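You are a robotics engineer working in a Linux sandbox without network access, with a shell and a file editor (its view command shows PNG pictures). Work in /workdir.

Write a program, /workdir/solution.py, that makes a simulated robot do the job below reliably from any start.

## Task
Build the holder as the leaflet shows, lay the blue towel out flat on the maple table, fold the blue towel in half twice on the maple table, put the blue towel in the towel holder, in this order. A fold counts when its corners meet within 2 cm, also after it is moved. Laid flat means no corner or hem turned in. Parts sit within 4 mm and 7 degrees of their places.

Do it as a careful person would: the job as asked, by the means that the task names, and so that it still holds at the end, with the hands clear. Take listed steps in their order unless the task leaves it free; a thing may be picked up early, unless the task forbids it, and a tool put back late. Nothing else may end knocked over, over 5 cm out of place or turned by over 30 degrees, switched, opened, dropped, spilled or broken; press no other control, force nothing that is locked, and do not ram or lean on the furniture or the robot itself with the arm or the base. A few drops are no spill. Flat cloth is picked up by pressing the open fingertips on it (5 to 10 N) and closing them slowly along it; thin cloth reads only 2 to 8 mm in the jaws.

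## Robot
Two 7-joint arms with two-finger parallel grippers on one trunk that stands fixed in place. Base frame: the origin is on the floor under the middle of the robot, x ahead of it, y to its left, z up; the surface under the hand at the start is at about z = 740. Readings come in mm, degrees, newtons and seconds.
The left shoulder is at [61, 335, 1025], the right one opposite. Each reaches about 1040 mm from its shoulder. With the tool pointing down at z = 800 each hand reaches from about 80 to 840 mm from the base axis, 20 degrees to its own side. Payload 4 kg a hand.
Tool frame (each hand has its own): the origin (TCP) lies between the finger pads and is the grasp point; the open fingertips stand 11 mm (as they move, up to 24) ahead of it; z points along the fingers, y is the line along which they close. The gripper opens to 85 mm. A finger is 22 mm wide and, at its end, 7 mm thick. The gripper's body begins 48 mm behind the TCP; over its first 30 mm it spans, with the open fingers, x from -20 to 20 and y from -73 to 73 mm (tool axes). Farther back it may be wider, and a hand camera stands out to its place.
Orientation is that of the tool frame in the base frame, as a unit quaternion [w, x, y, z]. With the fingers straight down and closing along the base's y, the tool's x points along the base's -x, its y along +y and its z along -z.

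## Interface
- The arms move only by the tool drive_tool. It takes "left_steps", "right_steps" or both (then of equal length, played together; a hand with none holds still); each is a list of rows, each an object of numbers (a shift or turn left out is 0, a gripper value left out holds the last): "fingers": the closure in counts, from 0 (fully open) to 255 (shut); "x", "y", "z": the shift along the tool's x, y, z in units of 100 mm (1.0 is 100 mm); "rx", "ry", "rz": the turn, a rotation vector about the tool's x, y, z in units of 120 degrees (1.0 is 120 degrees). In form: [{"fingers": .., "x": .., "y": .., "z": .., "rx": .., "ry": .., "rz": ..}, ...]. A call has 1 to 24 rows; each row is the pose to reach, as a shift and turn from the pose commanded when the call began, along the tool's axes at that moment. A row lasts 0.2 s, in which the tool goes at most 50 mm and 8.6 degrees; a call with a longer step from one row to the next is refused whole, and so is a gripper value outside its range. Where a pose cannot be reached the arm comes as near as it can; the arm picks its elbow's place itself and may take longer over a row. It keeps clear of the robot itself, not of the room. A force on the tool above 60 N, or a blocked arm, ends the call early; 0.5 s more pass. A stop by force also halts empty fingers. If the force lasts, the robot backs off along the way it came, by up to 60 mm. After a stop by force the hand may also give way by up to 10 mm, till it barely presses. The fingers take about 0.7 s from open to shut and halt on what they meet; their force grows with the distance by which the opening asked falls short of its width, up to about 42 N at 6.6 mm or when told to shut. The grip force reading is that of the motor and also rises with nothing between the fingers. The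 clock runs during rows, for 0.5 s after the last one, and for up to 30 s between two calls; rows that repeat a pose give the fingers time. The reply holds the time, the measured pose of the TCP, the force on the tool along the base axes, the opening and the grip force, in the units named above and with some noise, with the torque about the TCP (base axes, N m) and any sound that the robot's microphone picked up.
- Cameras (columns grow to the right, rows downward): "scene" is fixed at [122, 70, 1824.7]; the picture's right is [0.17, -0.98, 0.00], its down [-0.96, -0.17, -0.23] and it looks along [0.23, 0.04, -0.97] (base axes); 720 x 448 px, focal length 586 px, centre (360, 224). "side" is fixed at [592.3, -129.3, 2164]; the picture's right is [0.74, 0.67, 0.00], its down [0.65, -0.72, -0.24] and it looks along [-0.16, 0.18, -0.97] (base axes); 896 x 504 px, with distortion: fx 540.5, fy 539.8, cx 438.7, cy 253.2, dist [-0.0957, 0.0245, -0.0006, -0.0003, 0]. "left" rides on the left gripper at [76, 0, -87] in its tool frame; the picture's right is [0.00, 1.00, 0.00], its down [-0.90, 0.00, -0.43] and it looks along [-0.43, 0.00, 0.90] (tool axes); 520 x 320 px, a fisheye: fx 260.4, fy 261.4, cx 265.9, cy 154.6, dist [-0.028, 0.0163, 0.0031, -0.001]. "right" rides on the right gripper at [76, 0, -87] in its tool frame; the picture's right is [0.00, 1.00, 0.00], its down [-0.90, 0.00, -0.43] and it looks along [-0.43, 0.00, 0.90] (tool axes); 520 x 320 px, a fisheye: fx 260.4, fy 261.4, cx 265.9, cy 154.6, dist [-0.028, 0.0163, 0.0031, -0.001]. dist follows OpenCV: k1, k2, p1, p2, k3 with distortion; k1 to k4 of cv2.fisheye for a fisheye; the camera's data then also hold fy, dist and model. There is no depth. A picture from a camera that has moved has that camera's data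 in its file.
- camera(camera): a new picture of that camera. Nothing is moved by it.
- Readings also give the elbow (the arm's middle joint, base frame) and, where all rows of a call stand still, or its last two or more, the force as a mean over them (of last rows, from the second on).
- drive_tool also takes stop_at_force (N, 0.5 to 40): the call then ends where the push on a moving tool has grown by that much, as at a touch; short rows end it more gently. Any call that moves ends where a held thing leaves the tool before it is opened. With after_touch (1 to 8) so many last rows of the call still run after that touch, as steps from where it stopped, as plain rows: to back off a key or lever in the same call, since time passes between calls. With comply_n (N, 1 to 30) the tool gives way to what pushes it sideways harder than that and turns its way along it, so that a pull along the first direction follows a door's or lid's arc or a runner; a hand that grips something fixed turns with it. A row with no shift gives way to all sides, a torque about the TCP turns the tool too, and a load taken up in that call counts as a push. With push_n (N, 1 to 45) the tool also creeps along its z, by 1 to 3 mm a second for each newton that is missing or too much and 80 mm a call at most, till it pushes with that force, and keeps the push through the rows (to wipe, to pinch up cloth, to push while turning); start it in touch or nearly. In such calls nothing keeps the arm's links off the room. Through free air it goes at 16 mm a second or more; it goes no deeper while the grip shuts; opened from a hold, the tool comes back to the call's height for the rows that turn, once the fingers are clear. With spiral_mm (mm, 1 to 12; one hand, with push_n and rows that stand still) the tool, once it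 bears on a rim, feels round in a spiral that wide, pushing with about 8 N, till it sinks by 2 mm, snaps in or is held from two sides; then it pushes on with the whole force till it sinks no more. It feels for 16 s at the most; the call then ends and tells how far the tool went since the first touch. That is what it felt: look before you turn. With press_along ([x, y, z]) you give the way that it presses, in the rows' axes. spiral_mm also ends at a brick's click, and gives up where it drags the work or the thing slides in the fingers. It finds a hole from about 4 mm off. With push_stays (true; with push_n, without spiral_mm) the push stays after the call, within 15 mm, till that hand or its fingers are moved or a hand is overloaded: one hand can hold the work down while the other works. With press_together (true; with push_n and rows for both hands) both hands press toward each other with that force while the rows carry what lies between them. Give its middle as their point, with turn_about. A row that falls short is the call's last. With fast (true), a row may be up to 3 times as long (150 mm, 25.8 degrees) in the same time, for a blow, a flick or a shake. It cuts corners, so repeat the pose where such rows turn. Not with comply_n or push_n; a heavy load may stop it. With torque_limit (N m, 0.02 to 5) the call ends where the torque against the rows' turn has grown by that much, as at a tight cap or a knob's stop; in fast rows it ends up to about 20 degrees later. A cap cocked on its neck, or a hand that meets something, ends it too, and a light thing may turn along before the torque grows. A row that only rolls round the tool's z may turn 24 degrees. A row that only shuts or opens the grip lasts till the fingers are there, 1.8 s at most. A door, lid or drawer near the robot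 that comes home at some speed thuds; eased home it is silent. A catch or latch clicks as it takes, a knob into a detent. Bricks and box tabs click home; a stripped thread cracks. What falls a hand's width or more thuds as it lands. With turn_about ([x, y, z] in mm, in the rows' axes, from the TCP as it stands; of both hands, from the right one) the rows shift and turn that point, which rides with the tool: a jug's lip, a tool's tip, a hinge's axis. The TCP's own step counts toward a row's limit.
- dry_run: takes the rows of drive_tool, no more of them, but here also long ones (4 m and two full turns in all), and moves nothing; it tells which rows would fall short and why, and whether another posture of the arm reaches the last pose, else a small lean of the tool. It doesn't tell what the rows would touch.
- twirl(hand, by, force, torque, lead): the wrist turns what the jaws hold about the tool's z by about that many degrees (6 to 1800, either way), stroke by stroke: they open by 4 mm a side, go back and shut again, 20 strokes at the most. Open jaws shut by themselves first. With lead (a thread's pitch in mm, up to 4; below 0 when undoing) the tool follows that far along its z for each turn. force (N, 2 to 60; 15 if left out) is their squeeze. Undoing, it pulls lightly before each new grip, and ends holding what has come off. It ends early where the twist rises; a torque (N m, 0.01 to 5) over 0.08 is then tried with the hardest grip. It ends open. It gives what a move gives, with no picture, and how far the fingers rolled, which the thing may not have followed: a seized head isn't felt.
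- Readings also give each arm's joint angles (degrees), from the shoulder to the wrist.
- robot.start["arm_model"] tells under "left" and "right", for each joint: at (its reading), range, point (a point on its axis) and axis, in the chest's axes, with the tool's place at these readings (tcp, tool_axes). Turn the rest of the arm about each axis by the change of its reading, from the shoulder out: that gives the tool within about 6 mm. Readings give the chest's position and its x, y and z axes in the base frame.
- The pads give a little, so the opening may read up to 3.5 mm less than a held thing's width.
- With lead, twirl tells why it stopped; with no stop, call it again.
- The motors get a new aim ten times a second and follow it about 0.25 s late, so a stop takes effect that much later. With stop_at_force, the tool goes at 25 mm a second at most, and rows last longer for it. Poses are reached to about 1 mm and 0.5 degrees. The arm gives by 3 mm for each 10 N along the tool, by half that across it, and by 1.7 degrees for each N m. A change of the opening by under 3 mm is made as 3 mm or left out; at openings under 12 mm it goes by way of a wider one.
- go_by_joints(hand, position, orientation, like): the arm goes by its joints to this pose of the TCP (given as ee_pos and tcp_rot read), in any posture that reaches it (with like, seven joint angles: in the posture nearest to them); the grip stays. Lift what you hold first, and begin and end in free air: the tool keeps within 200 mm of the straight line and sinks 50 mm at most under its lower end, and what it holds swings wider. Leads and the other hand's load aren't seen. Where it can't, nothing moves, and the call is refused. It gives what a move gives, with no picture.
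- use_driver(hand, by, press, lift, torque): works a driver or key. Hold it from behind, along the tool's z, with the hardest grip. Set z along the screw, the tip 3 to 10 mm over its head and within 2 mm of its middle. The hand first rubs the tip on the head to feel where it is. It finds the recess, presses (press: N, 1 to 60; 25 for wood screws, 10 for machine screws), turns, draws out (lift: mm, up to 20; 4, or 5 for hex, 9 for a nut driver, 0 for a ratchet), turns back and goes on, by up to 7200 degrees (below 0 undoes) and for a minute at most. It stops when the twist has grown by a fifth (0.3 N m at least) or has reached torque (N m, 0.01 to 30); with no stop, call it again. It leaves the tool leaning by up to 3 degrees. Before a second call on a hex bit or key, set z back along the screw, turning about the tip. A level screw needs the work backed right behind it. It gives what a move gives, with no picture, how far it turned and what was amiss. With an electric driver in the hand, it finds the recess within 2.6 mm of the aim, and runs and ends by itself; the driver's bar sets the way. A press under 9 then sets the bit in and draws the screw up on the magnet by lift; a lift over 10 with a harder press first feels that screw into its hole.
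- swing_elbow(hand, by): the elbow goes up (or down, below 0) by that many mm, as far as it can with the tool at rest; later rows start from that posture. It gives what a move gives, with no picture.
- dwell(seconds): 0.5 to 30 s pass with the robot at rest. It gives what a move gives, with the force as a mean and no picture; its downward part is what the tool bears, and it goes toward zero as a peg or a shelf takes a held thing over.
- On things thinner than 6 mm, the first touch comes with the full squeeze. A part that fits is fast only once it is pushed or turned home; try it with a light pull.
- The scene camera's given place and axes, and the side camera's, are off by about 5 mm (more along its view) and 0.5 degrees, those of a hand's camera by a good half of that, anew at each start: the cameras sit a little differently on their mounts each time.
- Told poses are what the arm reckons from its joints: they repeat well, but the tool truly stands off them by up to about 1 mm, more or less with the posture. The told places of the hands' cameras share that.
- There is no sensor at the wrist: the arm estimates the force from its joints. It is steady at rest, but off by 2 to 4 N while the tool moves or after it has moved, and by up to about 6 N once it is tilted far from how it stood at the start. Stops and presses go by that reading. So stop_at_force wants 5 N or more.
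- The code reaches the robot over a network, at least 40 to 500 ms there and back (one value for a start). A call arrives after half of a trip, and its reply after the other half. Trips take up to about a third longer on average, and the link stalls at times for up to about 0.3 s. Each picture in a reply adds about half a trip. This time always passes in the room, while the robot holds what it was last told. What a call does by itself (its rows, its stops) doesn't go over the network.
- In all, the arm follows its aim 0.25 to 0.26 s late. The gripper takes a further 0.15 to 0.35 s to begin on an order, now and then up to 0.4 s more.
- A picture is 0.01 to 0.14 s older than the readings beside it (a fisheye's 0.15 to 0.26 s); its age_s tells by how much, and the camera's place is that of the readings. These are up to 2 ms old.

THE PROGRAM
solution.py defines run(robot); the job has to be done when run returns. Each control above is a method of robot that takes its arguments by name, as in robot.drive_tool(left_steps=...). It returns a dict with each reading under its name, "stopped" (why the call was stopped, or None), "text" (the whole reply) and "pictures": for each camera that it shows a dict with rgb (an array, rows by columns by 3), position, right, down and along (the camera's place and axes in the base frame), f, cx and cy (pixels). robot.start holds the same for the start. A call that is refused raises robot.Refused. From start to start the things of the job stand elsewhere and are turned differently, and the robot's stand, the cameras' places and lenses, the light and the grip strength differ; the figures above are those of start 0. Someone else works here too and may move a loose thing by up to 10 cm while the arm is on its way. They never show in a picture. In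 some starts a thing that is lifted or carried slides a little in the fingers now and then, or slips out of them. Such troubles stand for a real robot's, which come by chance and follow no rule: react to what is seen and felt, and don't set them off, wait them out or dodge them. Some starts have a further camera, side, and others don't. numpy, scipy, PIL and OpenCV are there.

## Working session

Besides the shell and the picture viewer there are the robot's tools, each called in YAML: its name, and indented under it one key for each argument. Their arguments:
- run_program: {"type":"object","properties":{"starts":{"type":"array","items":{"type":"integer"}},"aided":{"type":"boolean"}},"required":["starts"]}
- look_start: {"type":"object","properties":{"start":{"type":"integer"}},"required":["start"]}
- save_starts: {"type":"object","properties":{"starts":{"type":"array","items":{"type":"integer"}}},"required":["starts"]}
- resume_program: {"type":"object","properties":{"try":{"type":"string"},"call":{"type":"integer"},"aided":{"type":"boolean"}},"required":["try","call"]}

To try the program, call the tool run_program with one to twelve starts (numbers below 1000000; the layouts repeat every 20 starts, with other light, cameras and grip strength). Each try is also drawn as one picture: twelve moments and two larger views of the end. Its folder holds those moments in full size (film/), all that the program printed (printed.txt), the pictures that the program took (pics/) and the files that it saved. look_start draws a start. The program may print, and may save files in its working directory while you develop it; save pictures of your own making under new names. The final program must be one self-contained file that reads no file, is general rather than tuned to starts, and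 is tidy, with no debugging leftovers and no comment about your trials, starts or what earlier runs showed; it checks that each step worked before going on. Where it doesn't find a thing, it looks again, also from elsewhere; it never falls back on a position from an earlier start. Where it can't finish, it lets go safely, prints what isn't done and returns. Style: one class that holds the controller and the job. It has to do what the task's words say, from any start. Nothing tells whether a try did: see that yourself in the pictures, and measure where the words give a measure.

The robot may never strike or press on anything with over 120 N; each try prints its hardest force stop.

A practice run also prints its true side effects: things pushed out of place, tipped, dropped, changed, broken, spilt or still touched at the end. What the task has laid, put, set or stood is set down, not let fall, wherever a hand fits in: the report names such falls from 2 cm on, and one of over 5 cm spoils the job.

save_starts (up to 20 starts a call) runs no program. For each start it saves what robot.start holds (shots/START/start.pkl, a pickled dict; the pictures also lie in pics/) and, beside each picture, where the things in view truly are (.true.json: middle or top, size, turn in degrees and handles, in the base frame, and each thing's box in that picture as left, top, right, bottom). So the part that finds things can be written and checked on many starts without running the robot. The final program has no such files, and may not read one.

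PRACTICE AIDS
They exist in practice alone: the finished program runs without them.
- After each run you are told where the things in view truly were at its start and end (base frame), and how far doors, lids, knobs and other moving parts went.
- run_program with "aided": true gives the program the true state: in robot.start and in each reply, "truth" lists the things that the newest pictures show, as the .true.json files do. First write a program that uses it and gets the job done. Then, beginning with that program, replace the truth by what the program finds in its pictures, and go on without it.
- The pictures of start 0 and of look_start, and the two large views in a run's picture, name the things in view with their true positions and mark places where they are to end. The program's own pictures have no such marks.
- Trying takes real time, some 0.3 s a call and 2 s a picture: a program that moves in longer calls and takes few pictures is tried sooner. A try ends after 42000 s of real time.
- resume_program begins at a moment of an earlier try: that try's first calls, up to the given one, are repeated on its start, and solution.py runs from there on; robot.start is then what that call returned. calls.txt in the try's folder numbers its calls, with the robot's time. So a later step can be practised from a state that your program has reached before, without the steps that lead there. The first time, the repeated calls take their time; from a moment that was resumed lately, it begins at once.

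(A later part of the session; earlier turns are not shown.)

```bash
cd /workdir; cat src/a_head.py src/b_move.py
```

```text
"""Build the towel holder, lay the towel flat, fold it twice and put it in the holder.

Lengths are in mm, angles in degrees and forces in N, in the robot's base frame. A hand's pose is
(x, y, z, yaw, pitch, roll), where x, y, z is the place of its shut fingertips. Everything is found
with the two hand cameras, which are first calibrated on the holder's base.
"""
from contextlib import suppress
from itertools import chain, combinations, permutations, product
from types import SimpleNamespace

import cv2
import numpy as np
from scipy.optimize import differential_evolution
from scipy.spatial.transform import Rotation

HANDS = {'left': 1, 'right': -1}                 # each with the sign of y on its side
TABLE = 740.0                   # height of the table top
EDGE = 195.0                    # x of its near edge
TIP = 24.0                      # shut fingertips ahead of the TCP
WRIST = 309.0                   # wrist behind the TCP
UPPER_ARM, FOREARM = 421.0, 314.0
REACH = (268.0, 705.0)          # wrist distances from the shoulder that the arms manage
OPEN = 85.0                     # the jaws' widest opening
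CLEAR = 900.0                   # fingertip height for going from place to place
CARRY = 843.0                   # height of a carried slat's lower edge

BASE = (284.0, 224.0, 19.0)     # parts as length, width, height
SIDE = (260.0, 10.0, 60.0)
CROSS = (236.0, 10.0, 68.0)
GROOVE = (261.8, 11.8, 12.0)
GROOVE_OFFSET = 98.0            # grooves from the base's middle line
NOTCH_OFFSET = 110.0            # a side slat's notch from its middle
BITE = 36.0                     # how far the fingertips reach down a slat
SEARCH = (0, 1.3, -1.3, 2.6, -2.6, 3.9, -3.9, 5.2, -5.2)    # offsets at which a seat is felt for

TOWEL = (390.0, 270.0)
STRIPES = 38.6                  # the pitch of its white stripes, which run lengthwise
MARGINS = (23.5, 13.5)          # the first stripe's middle from either long hem
FLAT, HALF, PACKET = (272.0, 390.0), (277.0, 195.0), (198.0, 138.0)     # in x and y as it lies between folds
PINCH = 48.0                    # the opening from which a ridge of cloth is pinched up
ANY_LAYER, TOP_LAYER = (PINCH, 0, 0, OPEN), (36, 20, 7, 3.05)       # pinches as opening, pause, rise and most bulk
INSET = 12.0                    # how far inside a hem the middle of a fingertip goes

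CELL = 2.0                      # the top view's grid covers the table within reach
GRID = np.stack(np.meshgrid(np.arange(150, 720, CELL), np.arange(-560, 800, CELL), indexing='ij'), -1)


def unit(v):
    return np.asarray(v, float) / (np.linalg.norm(v, axis=-1, keepdims=True) + 1e-12)


def heading(angle):
    return np.array([np.cos(np.radians(angle)), np.sin(np.radians(angle))])


def bearing(v):
    return float(np.degrees(np.arctan2(v[1], v[0])))


def wrap(angle, about=0.0, period=360.0):
    return about + (angle - about + period / 2) % period - period / 2


def angle_between(axes, others):
    return np.degrees(Rotation.from_matrix(axes.T @ others).magnitude())


def pose(place, yaw, pitch=0.0, roll=0.0):
    return np.array([*place, yaw, pitch, roll], float)


def frame(yaw, pitch=0.0, roll=0.0):
    """Tool axes: pitch leans the fingers about their closing line, roll leans them along it."""
    return Rotation.from_euler('ZXY', [yaw, roll, 180 - pitch], degrees=True).as_matrix()


def one_row(origin, start, place, axes):
    """The place and axes, or as much of the way to them as one row may go."""
    shift, turn = place - origin, Rotation.from_matrix(start.T @ axes).as_rotvec(degrees=True)
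    share = 1 / max(1, np.linalg.norm(shift) / 49.5, np.linalg.norm(turn) / 8.5)
    return origin + share * shift, start @ Rotation.from_rotvec(share * turn, degrees=True).as_matrix()


def drawn_back(width):
    """How far the fingertips stand behind their shut place at this opening."""
    return 57 * (np.cos(np.radians(6)) - np.sqrt(1 - (width / 114 - 0.1045) ** 2))


def part(size, middle, axes):
    """A box whose axes run along its length, width and height."""
    return SimpleNamespace(size=size, middle=np.array(middle, float), axes=axes, yaw=bearing(axes[:, 0]))


def standing(size, xy, bottom, yaw, tilt=0.0, lean=0.0):
    """A part with its lowest corner at the height bottom; tilt dips its front end, lean turns it about its length."""
    axes = Rotation.from_euler('ZYX', [yaw, tilt, lean], degrees=True).as_matrix()
    return part(size, [*xy, bottom + abs(axes[2]) @ size / 2], axes)


def foot(thing):
    return thing.middle[2] - abs(thing.axes[2]) @ thing.size / 2


def local(thing, along, across=0.0):
    """The xy of a point given in a part's own axes."""
    return thing.middle[:2] + along * heading(thing.yaw) + across * heading(thing.yaw + 90)


def sample(view, image, points):
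    """The image's values where these points show in the view; 0 outside the picture."""
    x, y, z = np.moveaxis((points - view.place) @ view.axes, -1, 0)
    radius = np.hypot(x, y) + 1e-9
    angle = np.arctan2(radius, z)
    scale = angle * np.polyval([*view.dist[::-1], 1], np.minimum(angle, 1.4) ** 2) / radius
    column, row = x * scale * view.focal[0] + view.centre[0], y * scale * view.focal[1] + view.centre[1]
    return cv2.remap(image, np.atleast_2d(column).astype(np.float32), np.atleast_2d(row).astype(np.float32),
                     cv2.INTER_LINEAR).reshape(x.shape + image.shape[2:])


def overhead(view, image, z):
    """The image as a top view of the plane at height z."""
    return sample(view, image, np.dstack([GRID, np.full(GRID.shape[:2], z)]))


def hits(thing, eye, points):
    """Which sight lines from the eye through the points meet the part."""
    axes, half = thing.axes, np.array(thing.size) / 2
    origin, rays = (eye - thing.middle) @ axes, (points - eye) @ axes + 1e-9
    a, b = (-half - origin) / rays, (half - origin) / rays
    return np.minimum(a, b).max(-1) < np.maximum(a, b).min(-1)


def outline(thing, eye):
    """Points on the part's outline as seen from the eye, and unit normals toward the brighter side."""
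    axes, half = thing.axes, np.array(thing.size) / 2
    near = (eye - thing.middle) @ axes
    edges = []
    for (i, j), a, b in product(combinations(range(3), 2), (-1, 1), (-1, 1)):
        if (a * near[i] > half[i]) != (b * near[j] > half[j]):
            out = a * np.eye(3)[i] + b * np.eye(3)[j]
            edges.append((out * half, 3 - i - j, half[3 - i - j], np.zeros(3)))
    if thing.size == BASE:
        for side, (i, j), a in product((-1, 1), ((0, 1), (1, 0)), (-1, 1)):
            middle = np.array([0, side * GROOVE_OFFSET, half[2]])
            edges.append((middle + a * GROOVE[i] / 2 * np.eye(3)[i], j, GROOVE[j] / 2, middle))
    points, normals = [], []
    for middle, k, length, inside in edges:
        steps = np.linspace(3 - length, length - 3, max(2, int(length / 3)))
        normal = unit(np.cross(middle - near, np.eye(3)[k]))
        points.append(middle + steps[:, None] * np.eye(3)[k])
        normals.append(np.tile(normal * np.sign(normal @ (middle - inside)), (len(steps), 1)))
    return np.vstack(points) @ axes.T + thing.middle, np.vstack(normals) @ axes.T


def inside(thing, xy, margin=0.0):
    """Which of the points lie within the part's footprint, grown by the margin."""
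    offset = xy - thing.middle[:2]
    return ((abs(offset @ heading(thing.yaw)) < thing.size[0] / 2 + margin)
            & (abs(offset @ heading(thing.yaw + 90)) < thing.size[1] / 2 + margin))


def oblongs(evidence, size, rim, least, step=3):
    """The xy and yaw of oblongs, best first, in a top view that is 1 on them and -1 around them."""
    reach = int((np.hypot(*size[:2]) / 2 + rim) / CELL) + 1
    offsets = np.moveaxis(np.mgrid[-reach:reach + 1, -reach:reach + 1], 0, -1) * CELL
    yaws, scores = np.arange(-90, 90, step), []
    for yaw in yaws:
        shape = standing(size, (0, 0), 0, yaw)
        inner = inside(shape, offsets)
        outer = inside(shape, offsets, rim) & ~inner
        kernel = (inner / inner.sum() - outer / outer.sum()).astype(np.float32) / 2
        scores.append(cv2.filter2D(evidence, -1, kernel, borderType=cv2.BORDER_CONSTANT))
    score, yaw = np.max(scores, 0), yaws[np.argmax(scores, 0)]
    while score.max() > least:
        at = np.unravel_index(score.argmax(), score.shape)
        yield GRID[at], float(yaw[at])
        score[inside(standing(size, GRID[at], 0, yaw[at]), GRID, rim)] = 0


def likeness(states, size, views):
    """How well slats match the unexplained walnut and edges in the views; a state holds standing's numbers."""
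    half, unit_axes = np.array(size) / 2, np.eye(3)
    edges = [(a * unit_axes[i], b * unit_axes[j], step * unit_axes[3 - i - j], weight)
             for (i, j), steps, weight in (((1, 2), np.linspace(-0.75, 0.75, 8), 1), ((0, 2), [0], 3),
                                           ((0, 1), [-0.35, 0.35], 2))
             for a, b, step in product((-1, 1), (-1, 1), steps)]
    first, second, steps, weights = map(np.array, zip(*edges))
    rim, out = (first + second + steps) * half, 2.5 * (first + second)
    rounded = (second[:, 2] > 0) & ((first[:, 0] < 0) | (first[:, 0] > 0) & (size == CROSS))
    rim[rounded] -= 1.1 * out[rounded]
    core = np.array(list(product(np.linspace(-0.9, 0.9, 6), [0], (-0.7, 0, 0.7)))) * half
    axes = Rotation.from_euler('ZYX', states[:, 3:], degrees=True).as_matrix()
    middles = states[:, :3] + np.outer(abs(axes[:, 2]) @ half, [0, 0, 1])
    points = middles[:, None] + np.vstack([rim, rim - out, rim + out, core]) @ axes.transpose(0, 2, 1)
    score = 0
    for view in views:
        eye = np.einsum('nij,ni->nj', axes, view.place - middles)
        a, b = (eye @ normals.T > abs(normals) @ half for normals in (first, second))
        on, within, beyond, body = np.split(sample(view, view.unexplained, points), len(rim) * np.arange(1, 4), 1)
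        score += (np.average(on[..., 1], 1, (a | b) * weights) + 0.4 * body[..., 0].mean(1)
                  + 0.3 * np.average((within - beyond)[..., 0], 1, (a ^ b) * weights))
    return score / len(views)


def evolve(seeds, size, views):
    """The score and the slat that evolve from these states."""
    seeds = seeds + np.random.default_rng(0).normal(0, 1.2, (50, 6))
    low, high = seeds.min(0) - [25, 25, 25, 10, 15, 25], seeds.max(0) + [25, 25, 25, 10, 15, 25]
    low[2] = TABLE
    result = differential_evolution(
        lambda states: -likeness(states.T, size, views), list(zip(low, high)), strategy='randtobest1bin', maxiter=200,
        tol=0.002, init=seeds, mutation=(0.4, 0.9), recombination=0.9, polish=False, vectorized=True,
        updating='deferred', seed=0)
    return -result.fun, standing(size, result.x[:2], *result.x[2:])


def best_slat(sizes, views):
    """The score and the slat that match the views best."""
    rng, count, found = np.random.default_rng(0), 4000, []
    walnut = np.mean([overhead(view, view.unexplained[..., 0], TABLE + 35) for view in views], 0)
    cells = GRID[(walnut > 0.25) & (GRID[..., 0] > 220) & (GRID[..., 0] < 560)]
    if len(cells) < 50:
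        return 0.0, None
    for leans in (np.zeros(count), np.where(rng.random(count) < 0.5, 90, rng.uniform(20, 160, count))):
        yaws = np.where(rng.random(count) < 0.5, rng.normal(0, 12, count), rng.uniform(-90, 90, count))
        seeds = np.column_stack([rng.choice(cells, count), TABLE + rng.choice([0, 12, 19, 28, 67], count),
                                 yaws, np.zeros(count), leans])
        seeds = seeds[np.argsort(-likeness(seeds, sizes[0], views))[:50]]
        found += [evolve(seeds, size, views) for size in set(sizes)]
    slat = notched(max(found, key=lambda pair: pair[0])[1], views)
    angles = Rotation.from_matrix(slat.axes).as_euler('ZYX', degrees=True)
    return evolve(np.array([*slat.middle[:2], foot(slat), *angles]), slat.size, views)


def notched(slat, views):
    """The slat with its axes turned so that its notches are where the views show them."""
    places, edge = ([NOTCH_OFFSET], 1) if slat.size == SIDE else ([-GROOVE_OFFSET, GROOVE_OFFSET], -1)
    spots = [((0, 0, edge), (0, 0, edge * slat.size[2] / 2))]
    spots += [((0, side, 0), (0, 5 * side, edge * (slat.size[2] / 2 - depth))) for side in (-1, 1) for depth in (6, 16)]
    scores = {}
    for flip in ((1, 1, 1), (-1, -1, 1), (1, -1, -1), (-1, 1, -1)):
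        axes, scores[flip] = slat.axes * flip, 0.0
        for view, along, (normal, spot) in product(views, places, spots):
            lines = np.add.outer([along, 0.7 * along], np.arange(-8, 9, 1.0))[..., None] * [1, 0, 0] + spot
            points = slat.middle + lines @ axes.T
            notch, plain = sample(view, view.ridge, points).mean(1)
            facing = unit(view.place - points[0, 8]) @ axes @ normal
            scores[flip] += max(facing, 0) ** 2 * (notch - plain - 0.06) * sample(view, view.free, points).min()
    return part(slat.size, slat.middle, slat.axes * max(scores, key=scores.get))


def disc(cells):
    return cv2.getStructuringElement(cv2.MORPH_ELLIPSE, (cells, cells))


def read(image, xy):
    """A top view's values at these places."""
    cells = np.clip(np.rint((xy - GRID[0, 0]) / CELL).astype(int), 0, np.array(image.shape) - 1)
    return image[cells[..., 0], cells[..., 1]]


def own_corners(towel):
    """The places on the towel's outline that look most like its own corners, with the ways of the long and short hem."""
    patch = np.array(list(product((5, 13, 21, 29), np.arange(3, 40, 3.0))))
    rim = np.array([(-6, b) for b in range(-6, 37, 6)] + [(a, -6) for a in range(0, 25, 6)], float)
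    found = []
    for yaw, turn in product(range(0, 360, 6), (90, -90)):
        ways = np.array([heading(yaw), heading(yaw + turn)])
        places = towel.outline[:, None] + patch @ ways
        blue, white = read(towel.blue, places), read(towel.white, places)
        bare = 1 - read(towel.cloth, towel.outline[:, None] + rim @ ways).mean(1)
        for margin in MARGINS:
            off = abs(wrap(patch[:, 1] - margin, 0, STRIPES))
            scores = blue[:, (off > 10) & (patch[:, 1] > 4)].mean(1) * white[:, off < 5].mean(1) * bare ** 2
            found += [(scores[i], i, ways) for i in np.argsort(-scores)[:40]]
    corners = []
    for score, i, ways in sorted(found, key=lambda entry: -entry[0]):
        if len(corners) < 6 and all(np.linalg.norm(towel.outline[i] - corner.xy) > 30 for corner in corners):
            corners.append(SimpleNamespace(xy=towel.outline[i], hems=ways, score=score))
    return corners


def hem_end(xy, score, along, into):
    """One end of a hem, with its score as a corner, the ways along the hem and into the cloth, and the place to pinch it."""
    grip = xy + INSET * into + (PINCH / 2 + 9 if score > 0.6 else 15) * along
    return SimpleNamespace(xy=xy, score=score, along=along, into=into, grip=grip)


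def tip_toward(towel, target, score):
    """The towel's tip that points to the target, as if it were the end of a hem."""
    away, out = (np.linalg.norm(towel.outline - xy, axis=1) for xy in (target, towel.middle))
< truncated lines 292-346 >
...tripes show to be midway between its long hems."""
    offsets = (GRID - xy) @ across
    near = (towel.cloth > 0) & (abs((GRID - xy) @ [-across[1], across[0]]) < 55) & (abs(offsets) < 2.5 * STRIPES)
    wave = (towel.white[near] - towel.white[near].mean()) @ np.exp(2j * np.pi * offsets[near] / STRIPES)
    stripe = np.angle(wave) * STRIPES / (2 * np.pi) + 1.4
    return xy + across * (stripe - np.sign(stripe - 2) * (MARGINS[0] - MARGINS[1]) / 2)


def crease_grips(towel, right, left, insets, yaws, splays):
    """The hands' poses at both ends of a line across the towel, in that line's own axes; its middle and its bearing."""
    middle, turn = (right + left) / 2, bearing(left - right)
    along, across = ((towel.outline - middle) @ heading(turn + angle) for angle in (0, 90))
    return {hand: pose([along[(abs(across) < 26) & (side * along > 0)].mean() - side * inset, 0,
                        TABLE + 11 * abs(heading(splay)[1])], yaw, -side * splay * heading(yaw)[0])
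            for (hand, side), inset, yaw, splay in zip(HANDS.items(), insets, yaws, splays)}, middle, turn


def placed(grips, xy, turn, up=0.0, roll=0.0):
    """The grips' poses for a crease through xy at this bearing, the wrists leaning to its left by roll."""
    return {hand: pose([*(xy + grip[0] * heading(turn)), grip[2] + up], turn + grip[3], grip[4], -roll * heading(grip[3])[0])
            for hand, grip in grips.items()}


class TowelJob:
    """The controller and the job."""

    def __init__(self, robot):
        self.robot, self.reading = robot, robot.start
        self.shoulder = {hand: np.array(robot.start['chest position']) + [61, side * 335, 0] for hand, side in HANDS.items()}
        self.mount = {hand: np.zeros(6) for hand in HANDS}      # each camera's error in shift and turn
        self.calibrated = set()
        self.tint = dict.fromkeys(HANDS, (0, 0.16, -0.35))      # the most table each camera has seen, and its colour
        self.at, self.sent = {}, {}                             # last aim as a pose, and as TCP place and axes
        self.held = {}                                          # the opening under which a hand has lost its load
        self.base = None
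        self.seated = []                                        # the places that hold their slat
        self.lane = None                                        # the free table's range in y, beside the holder
        self.lifted = []                                        # the ways into the cloth from the hems lifted so far
        self.tips = []                                          # where its corners are expected, the surest first
        self.fumbles = 0                                        # how often in a row it has not come up to be spread
        self.ply = 0.0                                          # what the left jaws read on a ridge of one layer
        for hand in HANDS:
            self.sync(hand)

    # ------------------------------------------------------------------ moving

    def axes(self, hand):
        return Rotation.from_quat(np.roll(self.reading[hand + '_tcp_rot'], -1)).as_matrix()

    def tip(self, hand):
        return self.reading[hand + '_ee_pos'] + TIP * self.axes(hand)[:, 2]

    def width(self, hand):
        return self.reading[hand + '_grip_width']

    def sync(self, hand):
        """Take the measured pose as the aim. The wrist's joint tells which full turn the yaw is in."""
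        axes, tip = self.axes(hand), self.tip(hand)
        yaw, roll, pitch = Rotation.from_matrix(axes * [-1, 1, -1]).as_euler('ZXY', degrees=True)
        forearm = tip - (TIP + WRIST) * axes[:, 2] - self.reading[hand + '_elbow']
        twist = self.reading[hand + '_joint angles'][6] * HANDS[hand]
        self.at[hand] = pose(tip, wrap(yaw, bearing(forearm) - 180 - twist), -pitch, roll)
        self.sent[hand] = tip - TIP * axes[:, 2], axes

    def easy_yaw(self, hand, xy):
        """The yaw at which the wrist is in the middle of its range."""
        return bearing(xy[:2] - self.shoulder[hand][:2]) - 180

    def posture(self, hand, aim):
        """The wrist's bearing and distance from the shoulder, and the lean of an upright arm's upper part."""
        wrist = aim[:3] - (TIP + WRIST) * frame(*aim[3:])[:, 2] - self.shoulder[hand]
        far = np.linalg.norm(wrist)
        lift = np.arccos(np.clip((UPPER_ARM ** 2 + far ** 2 - FOREARM ** 2) / (2 * UPPER_ARM * far), -1, 1))
        return bearing(wrist), far, np.degrees(np.arccos(wrist[2] / far) - lift)

    def reaches(self, hand, aim, margin=3.0):
        """Whether the arm takes this pose with its elbow ahead of the shoulder and the wrist within its turn."""
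        toward, far, lean = self.posture(hand, aim)
        return REACH[0] + margin < far < REACH[1] - margin and lean > 9 and 8 < toward - aim[3] < 352

    def vantage(self, hand, xy, height, yaw=None, slant=0.0, above=0.0):
        """A pose in which the camera, at this height, sees the place this far above the picture's middle."""
        yaw, target = self.easy_yaw(hand, xy) if yaw is None else yaw, np.array([*xy, TABLE + 30])
        for pitch in sorted(range(-55, 16, 4), key=lambda pitch: abs(pitch + 25 - above - slant)):
            sight = frame(yaw, pitch + 25 - above)[:, 2]
            camera = target + sight * (height - target[2]) / sight[2]
            aim = pose(camera - frame(yaw, pitch) @ [76, 0, -87 - TIP], yaw, pitch)
            if self.reaches(hand, aim):
                break
        return aim

    def holding(self, hand, thing, grip):
        """The pose of a hand whose pose in the part's own axes is grip."""
        turned = thing.axes @ frame(*grip[3:]) * [-1, 1, -1]
        yaw, roll, pitch = Rotation.from_matrix(turned).as_euler('ZXY', degrees=True)
        aim = pose(thing.middle + thing.axes @ grip[:3], yaw, -pitch, roll)
        aim[3] = wrap(yaw, self.posture(hand, aim)[0] - 180)
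        return aim

    def tool(self, hand, aim):
        """The TCP's place and axes for a pose, leaning as far as the arm's reach demands."""
        axes, arm = frame(*aim[3:]), aim[:3] - self.shoulder[hand]
        far, long = np.linalg.norm(arm), TIP + WRIST
        least, most = np.arccos(np.clip((far ** 2 + long ** 2 - np.square(REACH)) / (2 * long * far), -1, 1))
        angle = np.arccos(np.clip(axes[:, 2] @ arm / far, -1, 1))
        lean = unit(np.cross(arm, axes[:, 2])) * (np.clip(angle, least, most) - angle)
        axes = Rotation.from_rotvec(lean).as_matrix() @ axes
        return aim[:3] - TIP * axes[:, 2], axes

    def play(self, paths, widths=None, **options):
        """Drive the hands through their poses, one to a row. True if they arrived.

        A load that leaves its hand raises InterruptedError with the place where that happened.
        """
        count = len(next(iter(paths.values())))
        for first in range(0, count, 24):
            span = range(first, min(count, first + 24))
            rows = {hand + '_steps': [] for hand in paths}
            last = dict(self.sent)
            for hand, i in product(paths, span):
                origin, start = self.sent[hand]
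                place, axes = last[hand] = one_row(*last[hand], *self.tool(hand, paths[hand][i]))
                turn = Rotation.from_matrix(start.T @ axes).as_rotvec(degrees=True)
                values = np.concatenate([(place - origin) @ start / 100, turn / 120]).tolist()
                row = dict(zip(('x', 'y', 'z', 'rx', 'ry', 'rz'), values))
                if widths and hand in widths:
                    row['fingers'] = float(np.clip(255 * (1 - np.broadcast_to(widths[hand], count)[i] / OPEN), 0, 255))
                rows[hand + '_steps'].append(row)
            self.reading = self.robot.drive_tool(**rows, **options)
            arrived = [self.arrived(hand, paths[hand][span[-1]], options.get('push_n')) for hand in paths]
            for hand, least in self.held.items():
                if self.width(hand) < least:
                    del self.held[hand]
                    raise InterruptedError(self.tip(hand)[:2])
            if not all(arrived):
                return False
        return True

    def arrived(self, hand, aim, push):
        """Note where a call has left the hand's aim, and tell whether it is the one asked for."""
        place, axes = self.tool(hand, aim)
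        measured = np.array(self.reading[hand + '_ee_pos'])
        off, askew = np.linalg.norm(measured - place), angle_between(axes, self.axes(hand))
        if push and askew < 3:
            measured += 0.3 * push * axes[:, 2]         # the arm gives by this much
            self.at[hand], self.sent[hand] = pose(measured + TIP * axes[:, 2], *aim[3:]), (measured, axes)
        elif self.reading['stopped'] or off > 8 or askew > 3:
            self.sync(hand)
            return False
        else:
            self.at[hand] = aim.copy()
            self.sent[hand] = place if off < 1.5 else measured, axes if askew < 0.7 else self.axes(hand)
        return not self.reading['stopped']

    def trace(self, curve, step=45.0, turn=8.0, hold=0, ease=False, widths=None, **options):
        """Follow a curve, which gives the hands' poses from 0 to 1, in rows of this step and turn."""
        knots = np.linspace(0, 1, 41)
        cost = np.full(40, 1e-6)
        for hand in curve(0):
            tools = [self.tool(hand, curve(u)[hand]) for u in knots]
            cost = np.maximum(cost, [max(np.linalg.norm(b[0] - a[0]) / step, angle_between(a[1], b[1]) / turn)
                                     for a, b in zip(tools, tools[1:])])
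        total = np.concatenate([[0], np.cumsum(cost)])
        gains = np.ones(int(np.ceil(total[-1])) + 2 * ease)
        if ease and len(gains) > 4:
            gains[[0, 1, -2, -1]] = 1 / 3, 2 / 3, 2 / 3, 1 / 3
        rows = [curve(u) for u in np.interp(np.cumsum(gains) / gains.sum() * total[-1], total, knots)]
        rows += rows[-1:] * hold
        return self.play({hand: [row[hand] for row in rows] for hand in rows[0]}, widths, **options)

    def go(self, aims, **options):
        start = {hand: self.at[hand].copy() for hand in aims}
        return self.trace(lambda u: {hand: start[hand] + u * (aims[hand] - start[hand]) for hand in aims}, **options)

    def carry(self, aims, apart=0.0, **options):
        """Take the hands to their poses, turning the line between them and keeping it this long on the way."""
        if len(aims) == 1:
            return self.go(aims, **options)
        start = {hand: self.at[hand].copy() for hand in HANDS}
        first, last = ((poses['left'] - poses['right'])[:2] for poses in (start, aims))

        def curve(u):
            gap = (1 - u) * np.linalg.norm(first) + u * np.linalg.norm(last)
            gap += max(0, apart - gap) * min(1, 6 * u, 6 * (1 - u))
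            bulge = gap * heading(bearing(first) + u * wrap(bearing(last) - bearing(first))) - (1 - u) * first - u * last
            return {hand: (1 - u) * start[hand] + u * aims[hand] + pose([*(side * bulge / 2), 0], 0)
                    for hand, side in HANDS.items()}
        return self.trace(curve, **options)

    def shift(self, hands, by, **options):
        return self.go({hand: self.at[hand] + pose(by, 0) for hand in hands}, **options)

    def press(self, hands, force, rows=3, **options):
        """Press along the fingers from where the hands are."""
        return self.play({hand: [self.at[hand]] * rows for hand in hands}, push_n=force, **options)

    def grip(self, hands, width):
        self.held = {hand: least for hand, least in self.held.items() if hand not in hands}
        self.play({hand: [self.at[hand]] * 3 for hand in hands}, {hand: width for hand in hands})

    def untangle(self, hand):
        """Bring an arm whose elbow has gone round the shoulder, or whose wrist has flipped, back to an upright posture."""
        joints = self.reading[hand + '_joint angles']
        if joints[1] > 0 and abs(joints[2]) < 120 and joints[5] > 0:
            return
        aim = pose([430, np.clip(self.at[hand][1], *self.shoulder[hand][1] + [-150, 150]), 980], self.at[hand][3])
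        toward, _, lean = self.posture(hand, aim)
        twist = np.clip(toward - 180 - aim[3], -150, 150)
        aim[3] = toward - 180 - twist
        place, axes = self.tool(hand, aim)
        side = HANDS[hand]
        with suppress(self.robot.Refused):
            self.reading = self.robot.go_by_joints(
                hand=hand, position=place.tolist(), orientation=np.roll(Rotation.from_matrix(axes).as_quat(), 1).tolist(),
                like=[float(-side * toward), float(lean), 0, 95, 0, 70, float(side * twist)])
            self.sync(hand)

    def raise_elbow(self, hand):
        """Swing an elbow that has strayed to the side back over the line from the shoulder to the wrist."""
        aside = heading(self.posture(hand, self.at[hand])[0] + 90)
        if abs((self.reading[hand + '_elbow'] - self.shoulder[hand])[:2] @ aside) > 130:
            with suppress(self.robot.Refused):
                self.reading = self.robot.swing_elbow(hand=hand, by=150)
                self.say('swung ' + hand + str(self.reading[hand + '_elbow']))

    def travel(self, aims, **options):
        """Go to poses by way of a height that clears everything on the table."""
        def lifted(aim):
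            return aim + pose([0, 0, max(0, CLEAR - aim[2])], 0)
        for _ in range(3):
            low = {hand: lifted(self.at[hand]) for hand in aims if self.at[hand][2] < CLEAR - 5}
            if low:
                self.go(low)
            for hand in aims:
                self.untangle(hand)
            down = {hand: aim for hand, aim in aims.items() if aim[2] < CLEAR}
            high = {hand: lifted(aim) for hand, aim in aims.items()}
            if self.carry(high, 230, **options) and (not down or self.go(down)):
                return
        if any(np.linalg.norm(self.at[hand][:3] - aim[:3]) > 80 for hand, aim in aims.items()):
            raise RuntimeError('a hand could not get to its place')

    def use(self, hand):
        """Take the other hand out of this one's way."""
        other, side = ('right', -1) if hand == 'left' else ('left', 1)
        rest = pose([340, side * 560, 960], -180)
        if np.linalg.norm(self.at[other][:3] - rest[:3]) > 10:
            self.travel({other: rest})

    def set_down(self):
        """Lower whatever is still held, over the free table if that is known, and let go."""
        hands, self.held = list(self.held), {}
        if hands:
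            xy = np.mean([self.at[hand][:2] for hand in hands], 0)
            if self.lane:
                self.shift(hands, [*(np.clip(xy, (330, self.lane[0] + 60), (520, self.lane[1] - 50)) - xy), 0])
            self.shift(hands, [0, 0, TABLE + 5 - min(self.at[hand][2] for hand in hands)], step=10, stop_at_force=9)
        for hand in HANDS:
            if self.at[hand][2] < CLEAR or hand in hands:
                self.let_go(hand, self.width(hand))
```

```bash
cd /workdir; sed -n 286,350p src/a_head.py
```

```text
    return SimpleNamespace(xy=xy, score=score, along=along, into=into, grip=grip)


def tip_toward(towel, target, score):
    """The towel's tip that points to the target, as if it were the end of a hem."""
    away, out = (np.linalg.norm(towel.outline - xy, axis=1) for xy in (target, towel.middle))
    xy = towel.outline[np.argmin(away - out / 2 + 1000 * (towel.outline[:, 0] < EDGE + 10))]
    along = unit(GRID[(towel.cloth > 0) & (np.linalg.norm(GRID - xy, axis=-1) < 50)].mean(0) - xy)
    into = heading(wrap(bearing(along) + 90, bearing(towel.middle - xy), 180))
    return SimpleNamespace(xy=xy, score=score, along=along, into=into, grip=xy + 28 * along)


def hems(towel):
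    """For each hem that starts at a likely corner: its length, how far it shows, and its two ends."""
    corners = own_corners(towel)
    for length, order in zip(TOWEL, (1, -1)):
        ends = [hem_end(corner.xy, corner.score, *corner.hems[::order]) for corner in corners]
        for end in ends:
            runs = (towel.outline - end.xy) @ end.along - 0.6 * abs((towel.outline - end.xy) @ end.into)
            xy = towel.outline[runs.argmax()]
            back = unit(end.xy - xy)
            tip = hem_end(xy, 0.4, back, heading(wrap(bearing(back) + 90, bearing(end.into), 180)))
            yield length, runs.max(), end, next(
                (other for other in ends if other.score > 0.6 and np.linalg.norm(other.xy - xy) < 25
                 and other.along @ tip.along > 0.8 and other.into @ tip.into > 0.7), tip)


def by_hand(ends):
    """Which of two ends each hand takes."""
    return dict(zip(HANDS, sorted(ends, key=lambda end: end.xy @ [0.7, -1])))


def four_sides(points):
    """The corners of four straight sides along an outline, anticlockwise from near right.

    Also gives how far the outline strays from these sides, and how far it stays from each corner.
    """
    corners = cv2.boxPoints(cv2.minAreaRect(points.astype(np.float32))).astype(float)
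    for _ in range(2):
        lines = []
        for a, b in zip(corners, np.roll(corners, -1, 0)):
            across = unit([a[1] - b[1], b[0] - a[0]])
            along, off = (points - a) @ (b - a) / np.sum((b - a) ** 2), (points - a) @ across
            side = (abs(along - 0.5) < 0.44) & (abs(off) < 25)
            slope, start = np.polyfit(along[side], off[side], 1) if side.sum() > 10 else (0, 0)
            lines.append(np.cross([*(a + start * across), 1], [*(b + (start + slope) * across), 1]))
        meetings = np.cross(np.roll(lines, 1, 0), lines)
        corners = meetings[:, :2] / meetings[:, 2:]
    corners = np.array(sorted(corners, key=lambda corner: bearing(corner - corners.mean(0))))
    strays = [abs(cv2.pointPolygonTest(shape.astype(np.float32), tuple(map(float, point)), True))
              for shape, others in ((corners, points), (points, corners)) for point in others]
    return corners, max(strays), np.array(strays[-4:])


def measures(towel, size, stray):
    """Whether the towel lies as an oblong of this size, from which its outline strays by no more than this."""
    return towel.stray < stray and np.all(abs(towel.sides - [*size, *size]) < stray + 3)


def striped_middle(towel, xy, across):
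    """The point near xy that the top layer's stripes show to be midway between its long hems."""
    offsets = (GRID - xy) @ across
    near = (towel.cloth > 0) & (abs((GRID - xy) @ [-across[1], across[0]]) < 55) & (abs(offsets) < 2.5 * STRIPES)
    wave = (towel.white[near] - towel.white[near].mean()) @ np.exp(2j * np.pi * offsets[near] / STRIPES)
    stripe = np.angle(wave) * STRIPES / (2 * np.pi) + 1.4
```

```bash
cd /workdir; cat src/e_towel.py
```

```text
    # ------------------------------------------------------------------ handling the towel

    def towel_view(self, hand, y):
        xy = (470, y + 110) if hand == 'left' else (410, y - 110)
        return self.vantage(hand, xy, 1170, -180, 0, 14)

    def see_towel(self):
        """Look for the towel with both hands, beside the holder first, and note how much table is free for it."""
        holder = max(local(self.base, a * BASE[0] / 2, BASE[1] / 2)[1] for a in (-1, 1))
        apart = max(0, 300 - (self.at['left'] - self.at['right'])[1]) / 2
        for aside in (0, apart) if apart else ():
            self.go({hand: self.at[hand] + pose([0, side * aside, max(0, CLEAR - self.at[hand][2])], 0)
                     for hand, side in HANDS.items()})
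        for y in holder + np.array([230, 30, 400]):
            for hand in sorted(HANDS, key=lambda hand: HANDS[hand] * (self.at[hand][1] - y)):
                self.travel({hand: self.towel_view(hand, y)}, widths={hand: OPEN}, hold=1)
            towel = self.towel_in([self.look(hand) for hand in HANDS])
            if towel:
                board = cv2.erode(towel.other.astype(np.uint8), np.ones((5, 5))) > 0
                board &= (abs(GRID[..., 0] - 400) < 160) & (GRID[..., 1] > holder + 300)
                limit = GRID[board][:, 1].min(initial=self.lane[1] if self.lane else holder + 500)
                self.lane = holder, max(limit, holder + 430)
                return towel
        raise RuntimeError('the towel was not found')

    def footing(self, hand, xy, yaw, splay=0.0, z=TABLE):
        """The pose in which both fingertips touch down here, the wrist leaning to its own side or as its reach demands."""
        splay *= -HANDS[hand] * np.sin(np.radians(yaw))
        aims = [pose([*xy, z + 11 * abs(np.sin(np.radians(pitch)))], yaw, pitch)
                for pitch in sorted(range(-40, 41, 2), key=lambda pitch: abs(pitch - splay))]
        return next((aim for aim in aims if REACH[0] + 3 < self.posture(hand, aim)[1] < REACH[1] - 3), aims[0])

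    def stroke(self, outward, start, end, push):
        """Shut or open the fingers along the cloth while they press on it; only the outward one moves, if there is one."""
        self.press(outward, push)
        rows = int(abs(end - start) / 4)
        widths = np.interp(np.arange(1, rows + 4), [0, rows], [start, end])
        paths = {hand: [self.at[hand] + pose((drawn_back(width) - drawn_back(start)) * self.axes(hand)[:, 2]
                                             + np.append(way, abs(self.axes(hand)[2, 1])) * (width - start) / 2, 0)
                        for width in widths] for hand, way in outward.items()}
        if not self.play(paths, dict.fromkeys(outward, widths), push_n=push):
            self.grip(outward, end)

    def touch(self, aims, width):
        """Set the fingertips down at this opening, or the lower one if the hand leans along their closing line."""
        aims = {hand: aim + pose([0, 0, (width / 2 + 7) * abs(frame(*aim[3:])[2, 1])], 0) for hand, aim in aims.items()}
        self.travel({hand: aim + pose([0, 0, 45], 0) for hand, aim in aims.items()}, widths=dict.fromkeys(aims, width))
        self.go({hand: aim + pose(drawn_back(width) * frame(*aim[3:])[:, 2], 0) for hand, aim in aims.items()},
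                step=8, stop_at_force=9)

    def pinch(self, aims, outward=None, width=PINCH, pause=0, rise=0, most=OPEN, least=(1, 1)):
        """Pinch up a ridge of cloth with each hand; if one reads too thick or too thin, all are smoothed out again.

        With pause, the fingers stop at that opening and rise off the table, so that an inner layer stays in the ridge.
        """
        outward = {hand: outward[hand] if outward else (0, 0) for hand in aims}
        self.touch(aims, width)
        self.cn('touch')
        self.stroke(outward, width, pause, 9 if pause else 7)
        low = {hand: self.at[hand] + pose([0, 0, 2], 0) for hand in aims}
        if pause:
            self.cn('tent')
            self.shift(aims, [0, 0, rise])
            widths = np.arange(pause - 5, -16, -5.0)
            self.play({hand: [self.at[hand] + pose((drawn_back(max(width, 0)) - drawn_back(pause)) * self.axes(hand)[:, 2], 0)
                              for width in widths] for hand in aims}, dict.fromkeys(aims, widths))
        self.shift(aims, [0, 0, 4], hold=2)
        self.cn('closed')
        if not all(bulk <= self.width(hand) <= most for hand, bulk in zip(aims, least)):
            self.go(low)
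            self.stroke(outward, 0, min(width + 16, OPEN), 5)
            raise InterruptedError(self.tip(next(iter(aims)))[:2])
        self.held.update(dict.fromkeys(aims, 1.0))
        self.shift(aims, [0, 0, 36], step=10)
        self.cn('lifted')

    def lay(self, ends, toward, drop, brush, start=1.0, low=22, taut=False):
        """Bring the hanging towel down along a curve on which its lower hem trails over the table."""
        def curve(u, above=0):
            high = start * (1 - u)
            back = drop * high + brush * (0.2 * high + 0.8 * high ** 3) if taut else (drop + brush) * high ** 1.6
            return {hand: end + pose([*(-back * toward), drop * high + low * u + above], 0)
                    for hand, end in ends.items()}
        if start == 1:
            self.carry(curve(0, 25), step=22, ease=True, hold=3)
        self.go(curve(0), step=16)
        self.trace(curve, step=20, ease=True)

    def wipe(self, ends):
        """Let the hanging towel down in front of the table and draw it over the edge, which opens its lower hem."""
        for x, z, pitch in ((-10, 260, 28), (-20, 120, 30), (55, 120, 20), (135, 120, 0)):
            self.go({hand: pose([EDGE + x, end[1], TABLE + z], end[3], pitch) for hand, end in ends.items()},
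                    step=20 if x < 0 else 14, ease=x < 0)

    def unpinch(self, ends, outward, width):
        """Set the pinched ridge down inward, so that the flap beyond it lies outward, and smooth it out."""
        self.held = {}
        self.go({hand: end + pose([*(-15 * outward[hand]), 3], 0) for hand, end in ends.items()}, step=6)
        self.stroke({hand: 1.5 * way for hand, way in outward.items()}, 0, width, 4)
        self.shift(ends, [0, 0, 70], step=20)

    def corner_grip(self, hand, end, line, place):
        """The pose for pinching a hem's end, and the yaw that turns the hem onto the line at its new place."""
        turn = wrap(bearing(-HANDS[hand] * line) - bearing(end.along))
        easy = (self.easy_yaw(hand, place) + self.easy_yaw(hand, end.grip) + turn) / 2
        yaw = wrap(bearing(line) + 90, easy, 180)
        return self.footing(hand, end.grip, yaw - turn), yaw

    def clearest_hem(self, towel, doubled, rng):
        """The merit, up to about 4, the length and the two ends of the hem that is best to lift the towel by."""
        choices = []
        for length, shown, *pair in hems(towel):
            whole = length == TOWEL[0] and shown > 0.95 * length and pair[1].score > 0.6
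            merit = sum(end.score for end in pair) + 2 * min(shown / length, 1) + rng.normal(0, 0.03)
            merit += 0.4 * (whole and pair[0].into[0] < -0.5)                       # allows a wipe
            merit -= 0.6 * (doubled and pair[0].into[1] > 0.5)                      # is the crease of a fold
            merit -= 0.7 * sum(pair[0].into @ into > 0.7 for into in self.lifted)   # has been tried
            merit -= 1.0 * (np.linalg.norm(pair[0].xy - pair[1].xy) < 160)          # is too short for two hands
            merit -= 2.0 * any(np.linalg.norm(end.xy - self.shoulder[hand][:2]) > 860 or end.xy[0] < EDGE + 5
                               for hand, end in by_hand(pair).items())
            choices.append((merit, length, pair))
        return max(choices, key=lambda choice: choice[0])

    def trail(self, xy, yaw, style, z=TABLE):
        """Lift the towel by one pinch and draw it out on the free table, where its lowest corner comes to lie last in line."""
        aim = self.footing('left', xy, wrap(yaw, self.easy_yaw('left', xy), 180), 0, z)
        self.use('left')
        self.pinch({'left': aim}, None, *style)
        self.go({'left': pose([430, xy[1], z + 400], aim[3])}, step=25, ease=True)
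        self.cn('hung')
        end, toward = np.array([270, self.lane[0] + 75]), heading(-120)
        self.lay({'left': self.footing('left', end, wrap(aim[3], self.easy_yaw('left', end) + 30, 180))}, toward, 420, 30, low=9, taut=True)
        self.let_go('left', 30)
        self.tips, self.lifted = [end - 1000 * toward, end + 30 * toward], []

    def spread(self, length, ends, style):
        """Lift the towel by the ends of a hem, stretch that and lay the towel down."""
        long = length == TOWEL[0]
        line = np.array([0, 1] if long else [-1, 0])
        toward = np.rint(heading(bearing(line) + wrap(bearing(ends['right'].into) - bearing(ends['right'].along)) + 180))
        drop, gap = TOWEL[long] - INSET, length - 92
        middle = np.array([400, np.mean(self.lane)])
        place = middle + toward * 0.45 * drop
        grips = {hand: self.corner_grip(hand, end, line, place + HANDS[hand] * line * gap / 2) for hand, end in ends.items()}
        outward = {hand: -end.along for hand, end in ends.items()}
        if np.linalg.norm(ends['left'].grip - ends['right'].grip) < 200:
            first, second = sorted(HANDS, key=lambda hand: -ends[hand].score)
            self.use(first)
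            self.pinch({first: grips[first][0]}, None, *style)
            outward[second] = 0, 0
        self.pinch({hand: grips[hand][0] for hand in HANDS if hand not in self.held}, outward, *style)

        def held(xy, gap, up=0):
            return {hand: self.footing(hand, xy + side * line * gap / 2, grips[hand][1], 16) + pose([0, 0, up], 0)
                    for hand, side in HANDS.items()}
        self.carry(held(middle, min(gap, np.linalg.norm((self.at['left'] - self.at['right'])[:2])), drop + 25), step=25, ease=True)
        if not self.go(held(middle, gap, drop + 25), step=5, stop_at_force=6):
            gap = (self.at['left'] - self.at['right'])[:2] @ line - 4
        self.say(f'gap {gap:.0f}')
        self.raise_elbow('left')
        aims, surer = held(place, gap), max(HANDS, key=lambda hand: 2 * ends[hand].score - self.width(hand))
        if toward[0] > 0:
            self.wipe(aims)
        self.lay(aims, toward, drop, 50, 0.47 if toward[0] > 0 else 1)
        self.unpinch(aims, {hand: side * line for hand, side in HANDS.items()}, style[0] + 6)
        self.tips, self.lifted[-1] = [middle - 1000 * toward, aims[surer][:2] + 40 * HANDS[surer] * line], -toward

    def open_out(self, towel, rng):
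        """Make one move toward a flat towel: lift it by a hem that shows, or else by the tips where its corners must be."""
        fumbles, self.fumbles = self.fumbles, self.fumbles + 1
        doubled = bool(self.tips) and towel.share < 0.55
        style = TOP_LAYER if doubled and len(self.tips) == 1 and fumbles < 2 else ANY_LAYER
        merit, length, pair = self.clearest_hem(towel, doubled, rng)
        if doubled and (merit < 3.55 or fumbles > 1):
            targets = self.tips if fumbles < 3 else [towel.middle + 1000 * heading(rng.uniform(0, 360))]
            pair = [tip_toward(towel, target, score) for target, score in zip(targets, (1.0, 0.4))]
            length, self.lifted = TOWEL[0] if np.linalg.norm(pair[0].xy - pair[-1].xy) > 290 else 340, []
        self.say(f'{length} m{merit:.2f} s{towel.share:.2f} ' + ' '.join(f'{c.xy} {c.score:.2f} a{bearing(c.along):.0f} i{bearing(c.into):.0f}' for c in pair), [])
        self.lifted = self.lifted[-2:] + [pair[0].into * (fumbles > 0)]
        if np.linalg.norm(pair[0].grip - pair[-1].grip) < 112:
            self.trail(pair[0].grip, bearing(pair[0].along) + 90, style)
        else:
            self.spread(length, by_hand(pair), style)
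        self.fumbles = 0

    def smooth_corner(self, towel, index):
        """Pin the towel with one finger just inside a curled corner, and brush the curl outward with the other."""
        corner, width = towel.corners[index], min(2 * towel.gaps[index] + 22, OPEN)
        outward = unit(unit(corner - towel.corners[index - 1]) + unit(corner - towel.corners[index - 3]))
        xy = corner - (width - 4) * outward
        hand = 'left' if xy[1] > np.mean(self.lane) else 'right'
        yaw = wrap(bearing(outward) + 90, self.easy_yaw(hand, xy), 180)
        self.use(hand)
        self.touch({hand: self.footing(hand, xy, yaw) + pose([0, 0, 0], 0, 0, 3 * heading(yaw + 90) @ outward)}, 0)
        self.stroke({hand: outward}, 0, width, 5)
        self.shift([hand], [0, 0, 60], step=20)

    def crease_down(self, ends, toward, drop, brush, sweep=0):
        """Lay the towel down by its crease, let go, and sweep the crease over or draw the fingers off it."""
        self.lay(ends, toward, drop, brush, low=9, taut=True)
        self.cn('low')
        self.grip(HANDS, 23)
        if sweep:
            self.shift(HANDS, [0, 0, 10], step=10)
            self.shift(HANDS, [*(sweep * toward), 10], step=10)
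        self.go({hand: self.at[hand] + pose(-45 * self.axes(hand)[:, 2], 0) for hand in HANDS}, step=12)
        self.go({hand: pose(self.at[hand][:3] + [0, 0, 60], self.at[hand][3], self.at[hand][4] / 2) for hand in HANDS})
        self.cn('free')

    def fold_once(self, towel):
        """Pinch the line across the flat towel's middle at both its ends, lift it and lay the towel down doubled."""
        a, b, c, d = towel.corners
        grips, middle, turn = crease_grips(towel, (a + d) / 2, (b + c) / 2, (13.5, 13.5), (-180, 0), (0, 0))
        # Pinching askew takes out the shear with which the towel lies, so that its halves hang in line.
        askew = np.clip(2 * (np.linalg.norm(b - d) - np.linalg.norm(a - c)), -12, 12)
        self.say(f'askew {askew:.0f}', [])
        self.tips, self.lifted, self.fumbles = [middle + 1000 * heading(125)], [], 0        # all corners gather near left
        self.pinch({hand: aim + pose([0, 0, 0], askew) for hand, aim in placed(grips, middle + [0, 4], turn).items()})
        self.ply = self.width('left')
        drop = (TOWEL[0] - PINCH) / 2
        self.go(placed(grips, middle, turn, drop + 45), step=20)
        self.cn('hung')
        self.crease_down(placed(grips, np.array([410, self.lane[0] + 125]), 0, 0, -30), heading(-90), drop + 15, 55)

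    def fold_again(self, towel):
        """Fold the doubled towel in the same way, across the first fold.

        At the open end the fingers lean, so that their outer edges bite into both hems.
        """
        a, b, c, d = towel.corners
        right, left = (striped_middle(towel, (near + far) / 2, unit(far - near)) for near, far in ((a, b), (d, c)))
        self.say(f'centre {right} {left} outline {(a + b) / 2} {(c + d) / 2} ply {self.ply}', [])
        grips, middle, turn = crease_grips(towel, right, left, (11.7, 15), (-360, -360), (18, 6))
        self.pinch(placed(grips, middle, turn), least=(self.ply + 0.8, 1))
        self.shift(HANDS, [0, 0, 125], step=20)
        self.cn('hung')
        self.lay_packet(grips)

    def lay_packet(self, grips):
        """Lay the hanging packet on the table the same way round as it will go into the holder."""
        self.crease_down(placed(grips, np.array([430, self.lane[0] + 135]), 180, 0, 30), heading(-90), 138, 35)

    def lift_packet(self, towel):
        """Pin the packet just inside its crease, push the crease up against that finger with the other, and lift it."""
        a, b, c, d = towel.corners
        grips, middle, turn = crease_grips(towel, b + 30 * unit(c - b), a + 30 * unit(d - a), (18, 17), (-360, -360), (6, 6))
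        turn, lean = wrap(turn, 180), 24
        outward, slant = heading(turn + 90), np.cos(np.radians(lean))
        self.pinch(placed(grips, middle + (10 + slant * PINCH / 2) * outward, turn, 0, lean),
                   dict.fromkeys(HANDS, slant * outward), least=(2.95, 2.95))
        self.go(placed(grips, middle, turn, 165), step=20)
        self.cn('hung')
        return grips

    def stow(self, towel):
        """Lay the packet into the holder over the left wall. If the holder is not seen, put it back and give False."""
        grips = self.lift_packet(towel)
        self.shift(HANDS, [0, 0, 45])
        self.carry(placed(grips, local(self.base, -18, 140), self.base.yaw + 180, 220), step=22, ease=True, hold=1)
        if not self.see_base([self.look('right')]):
            self.lay_packet(grips)
            self.find_base('right')
            return False
        self.say(f'base again {self.base.middle} {self.base.yaw:.1f}')
        self.cn('over')
        ends = placed(grips, local(self.base, -18, -46), self.base.yaw + 180, BASE[2])
        self.crease_down(ends, heading(self.base.yaw - 90), 140, 45, 25)
        return True

    def lies_in_holder(self):
        """Whether the towel shows from above as a neat packet within the holder."""
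        self.use('right')
        views = []
        for across in (-30, 30):
            self.travel({'right': self.vantage('right', local(self.base, 15, across), 1120, self.base.yaw - 180, 0, 14)},
                        widths={'right': OPEN}, hold=1)
            views.append(self.look('right'))
        towel = self.towel_in(views, TABLE + BASE[2] + 6, 0.6)
        self.begin('5', towel)
        return towel and measures(towel, PACKET, 9) and inside(self.base, towel.outline, 5).all()

    def fetch(self, towel):
        """Take the towel off the holder, by the spot that has the most room around it."""
        room = cv2.distanceTransform(towel.cloth, cv2.DIST_L2, 3)
        for name in self.seated:
            room[inside(self.slat_place(name), GRID, 35)] = 0
        xy = GRID[np.unravel_index(room.argmax(), room.shape)]
        self.trail(xy, self.base.yaw + 90, ANY_LAYER, TABLE + BASE[2] * inside(self.base, xy, 20))

    def pack_towel(self):
        """Flatten the towel, fold it twice and stow it, going on from how it is seen to lie after each move."""
        moves = misses = slack = 0          # moves counts the folds and the re-layings of the packet
        smoothed = np.zeros(4, bool)
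        for attempt in range(40):
            towel = self.see_towel()
            before, moves = moves if misses < 3 else 0, 0
            try:
                if inside(self.base, towel.outline, -15).any():
                    self.begin('F', towel)
                    self.fetch(towel)
                elif measures(towel, FLAT, 32) and (towel.gaps * ~smoothed).max() > 9:
                    self.begin('S', towel)
                    corner = (towel.gaps * ~smoothed).argmax()
                    smoothed[corner] = True
                    self.smooth_corner(towel, corner)
                elif measures(towel, FLAT, 11 + slack):
                    self.begin('1', towel)
                    self.fold_once(towel)
                    moves, slack = 1, 0
                elif before == 1 and measures(towel, HALF, 8 if misses else 17):
                    self.begin('2', towel)
                    self.fold_again(towel)
                    moves = 2
                elif before > 2 and measures(towel, PACKET, 7):
                    self.begin('4', towel)
                    if self.stow(towel) and self.lies_in_holder():
                        return
                    moves = before
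                elif before in (2, 3) and measures(towel, PACKET, 14):
                    self.begin('3', towel)
                    self.lay_packet(self.lift_packet(towel))
                    moves = before + 1
                else:
                    self.begin('O', towel)
                    slack = min(slack + measures(towel, FLAT, 14), 2)
                    smoothed[:] = False
                    self.open_out(towel, np.random.default_rng(attempt))
                misses = 0
            except (InterruptedError, RuntimeError):
                self.say('SLIPPED')
                moves, misses = before, misses % 3 + 1
                self.set_down()
        raise RuntimeError('the towel did not come to lie right')

    # ------------------------------------------------------------------ the job

    def run(self):
        """Do the steps in their order; if one cannot be finished, let go and tell what is left."""
        steps = [('build the holder', self.build_holder), ('lay out, fold and stow the towel', self.pack_towel)]
        try:
            while steps:
                steps[0][1]()
                steps.pop(0)
        except (RuntimeError, InterruptedError, self.robot.Refused) as trouble:
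            with suppress(RuntimeError, InterruptedError, self.robot.Refused):
                self.set_down()
            print(f'Not done: {"; ".join(name for name, _ in steps)} ({trouble}).')
```

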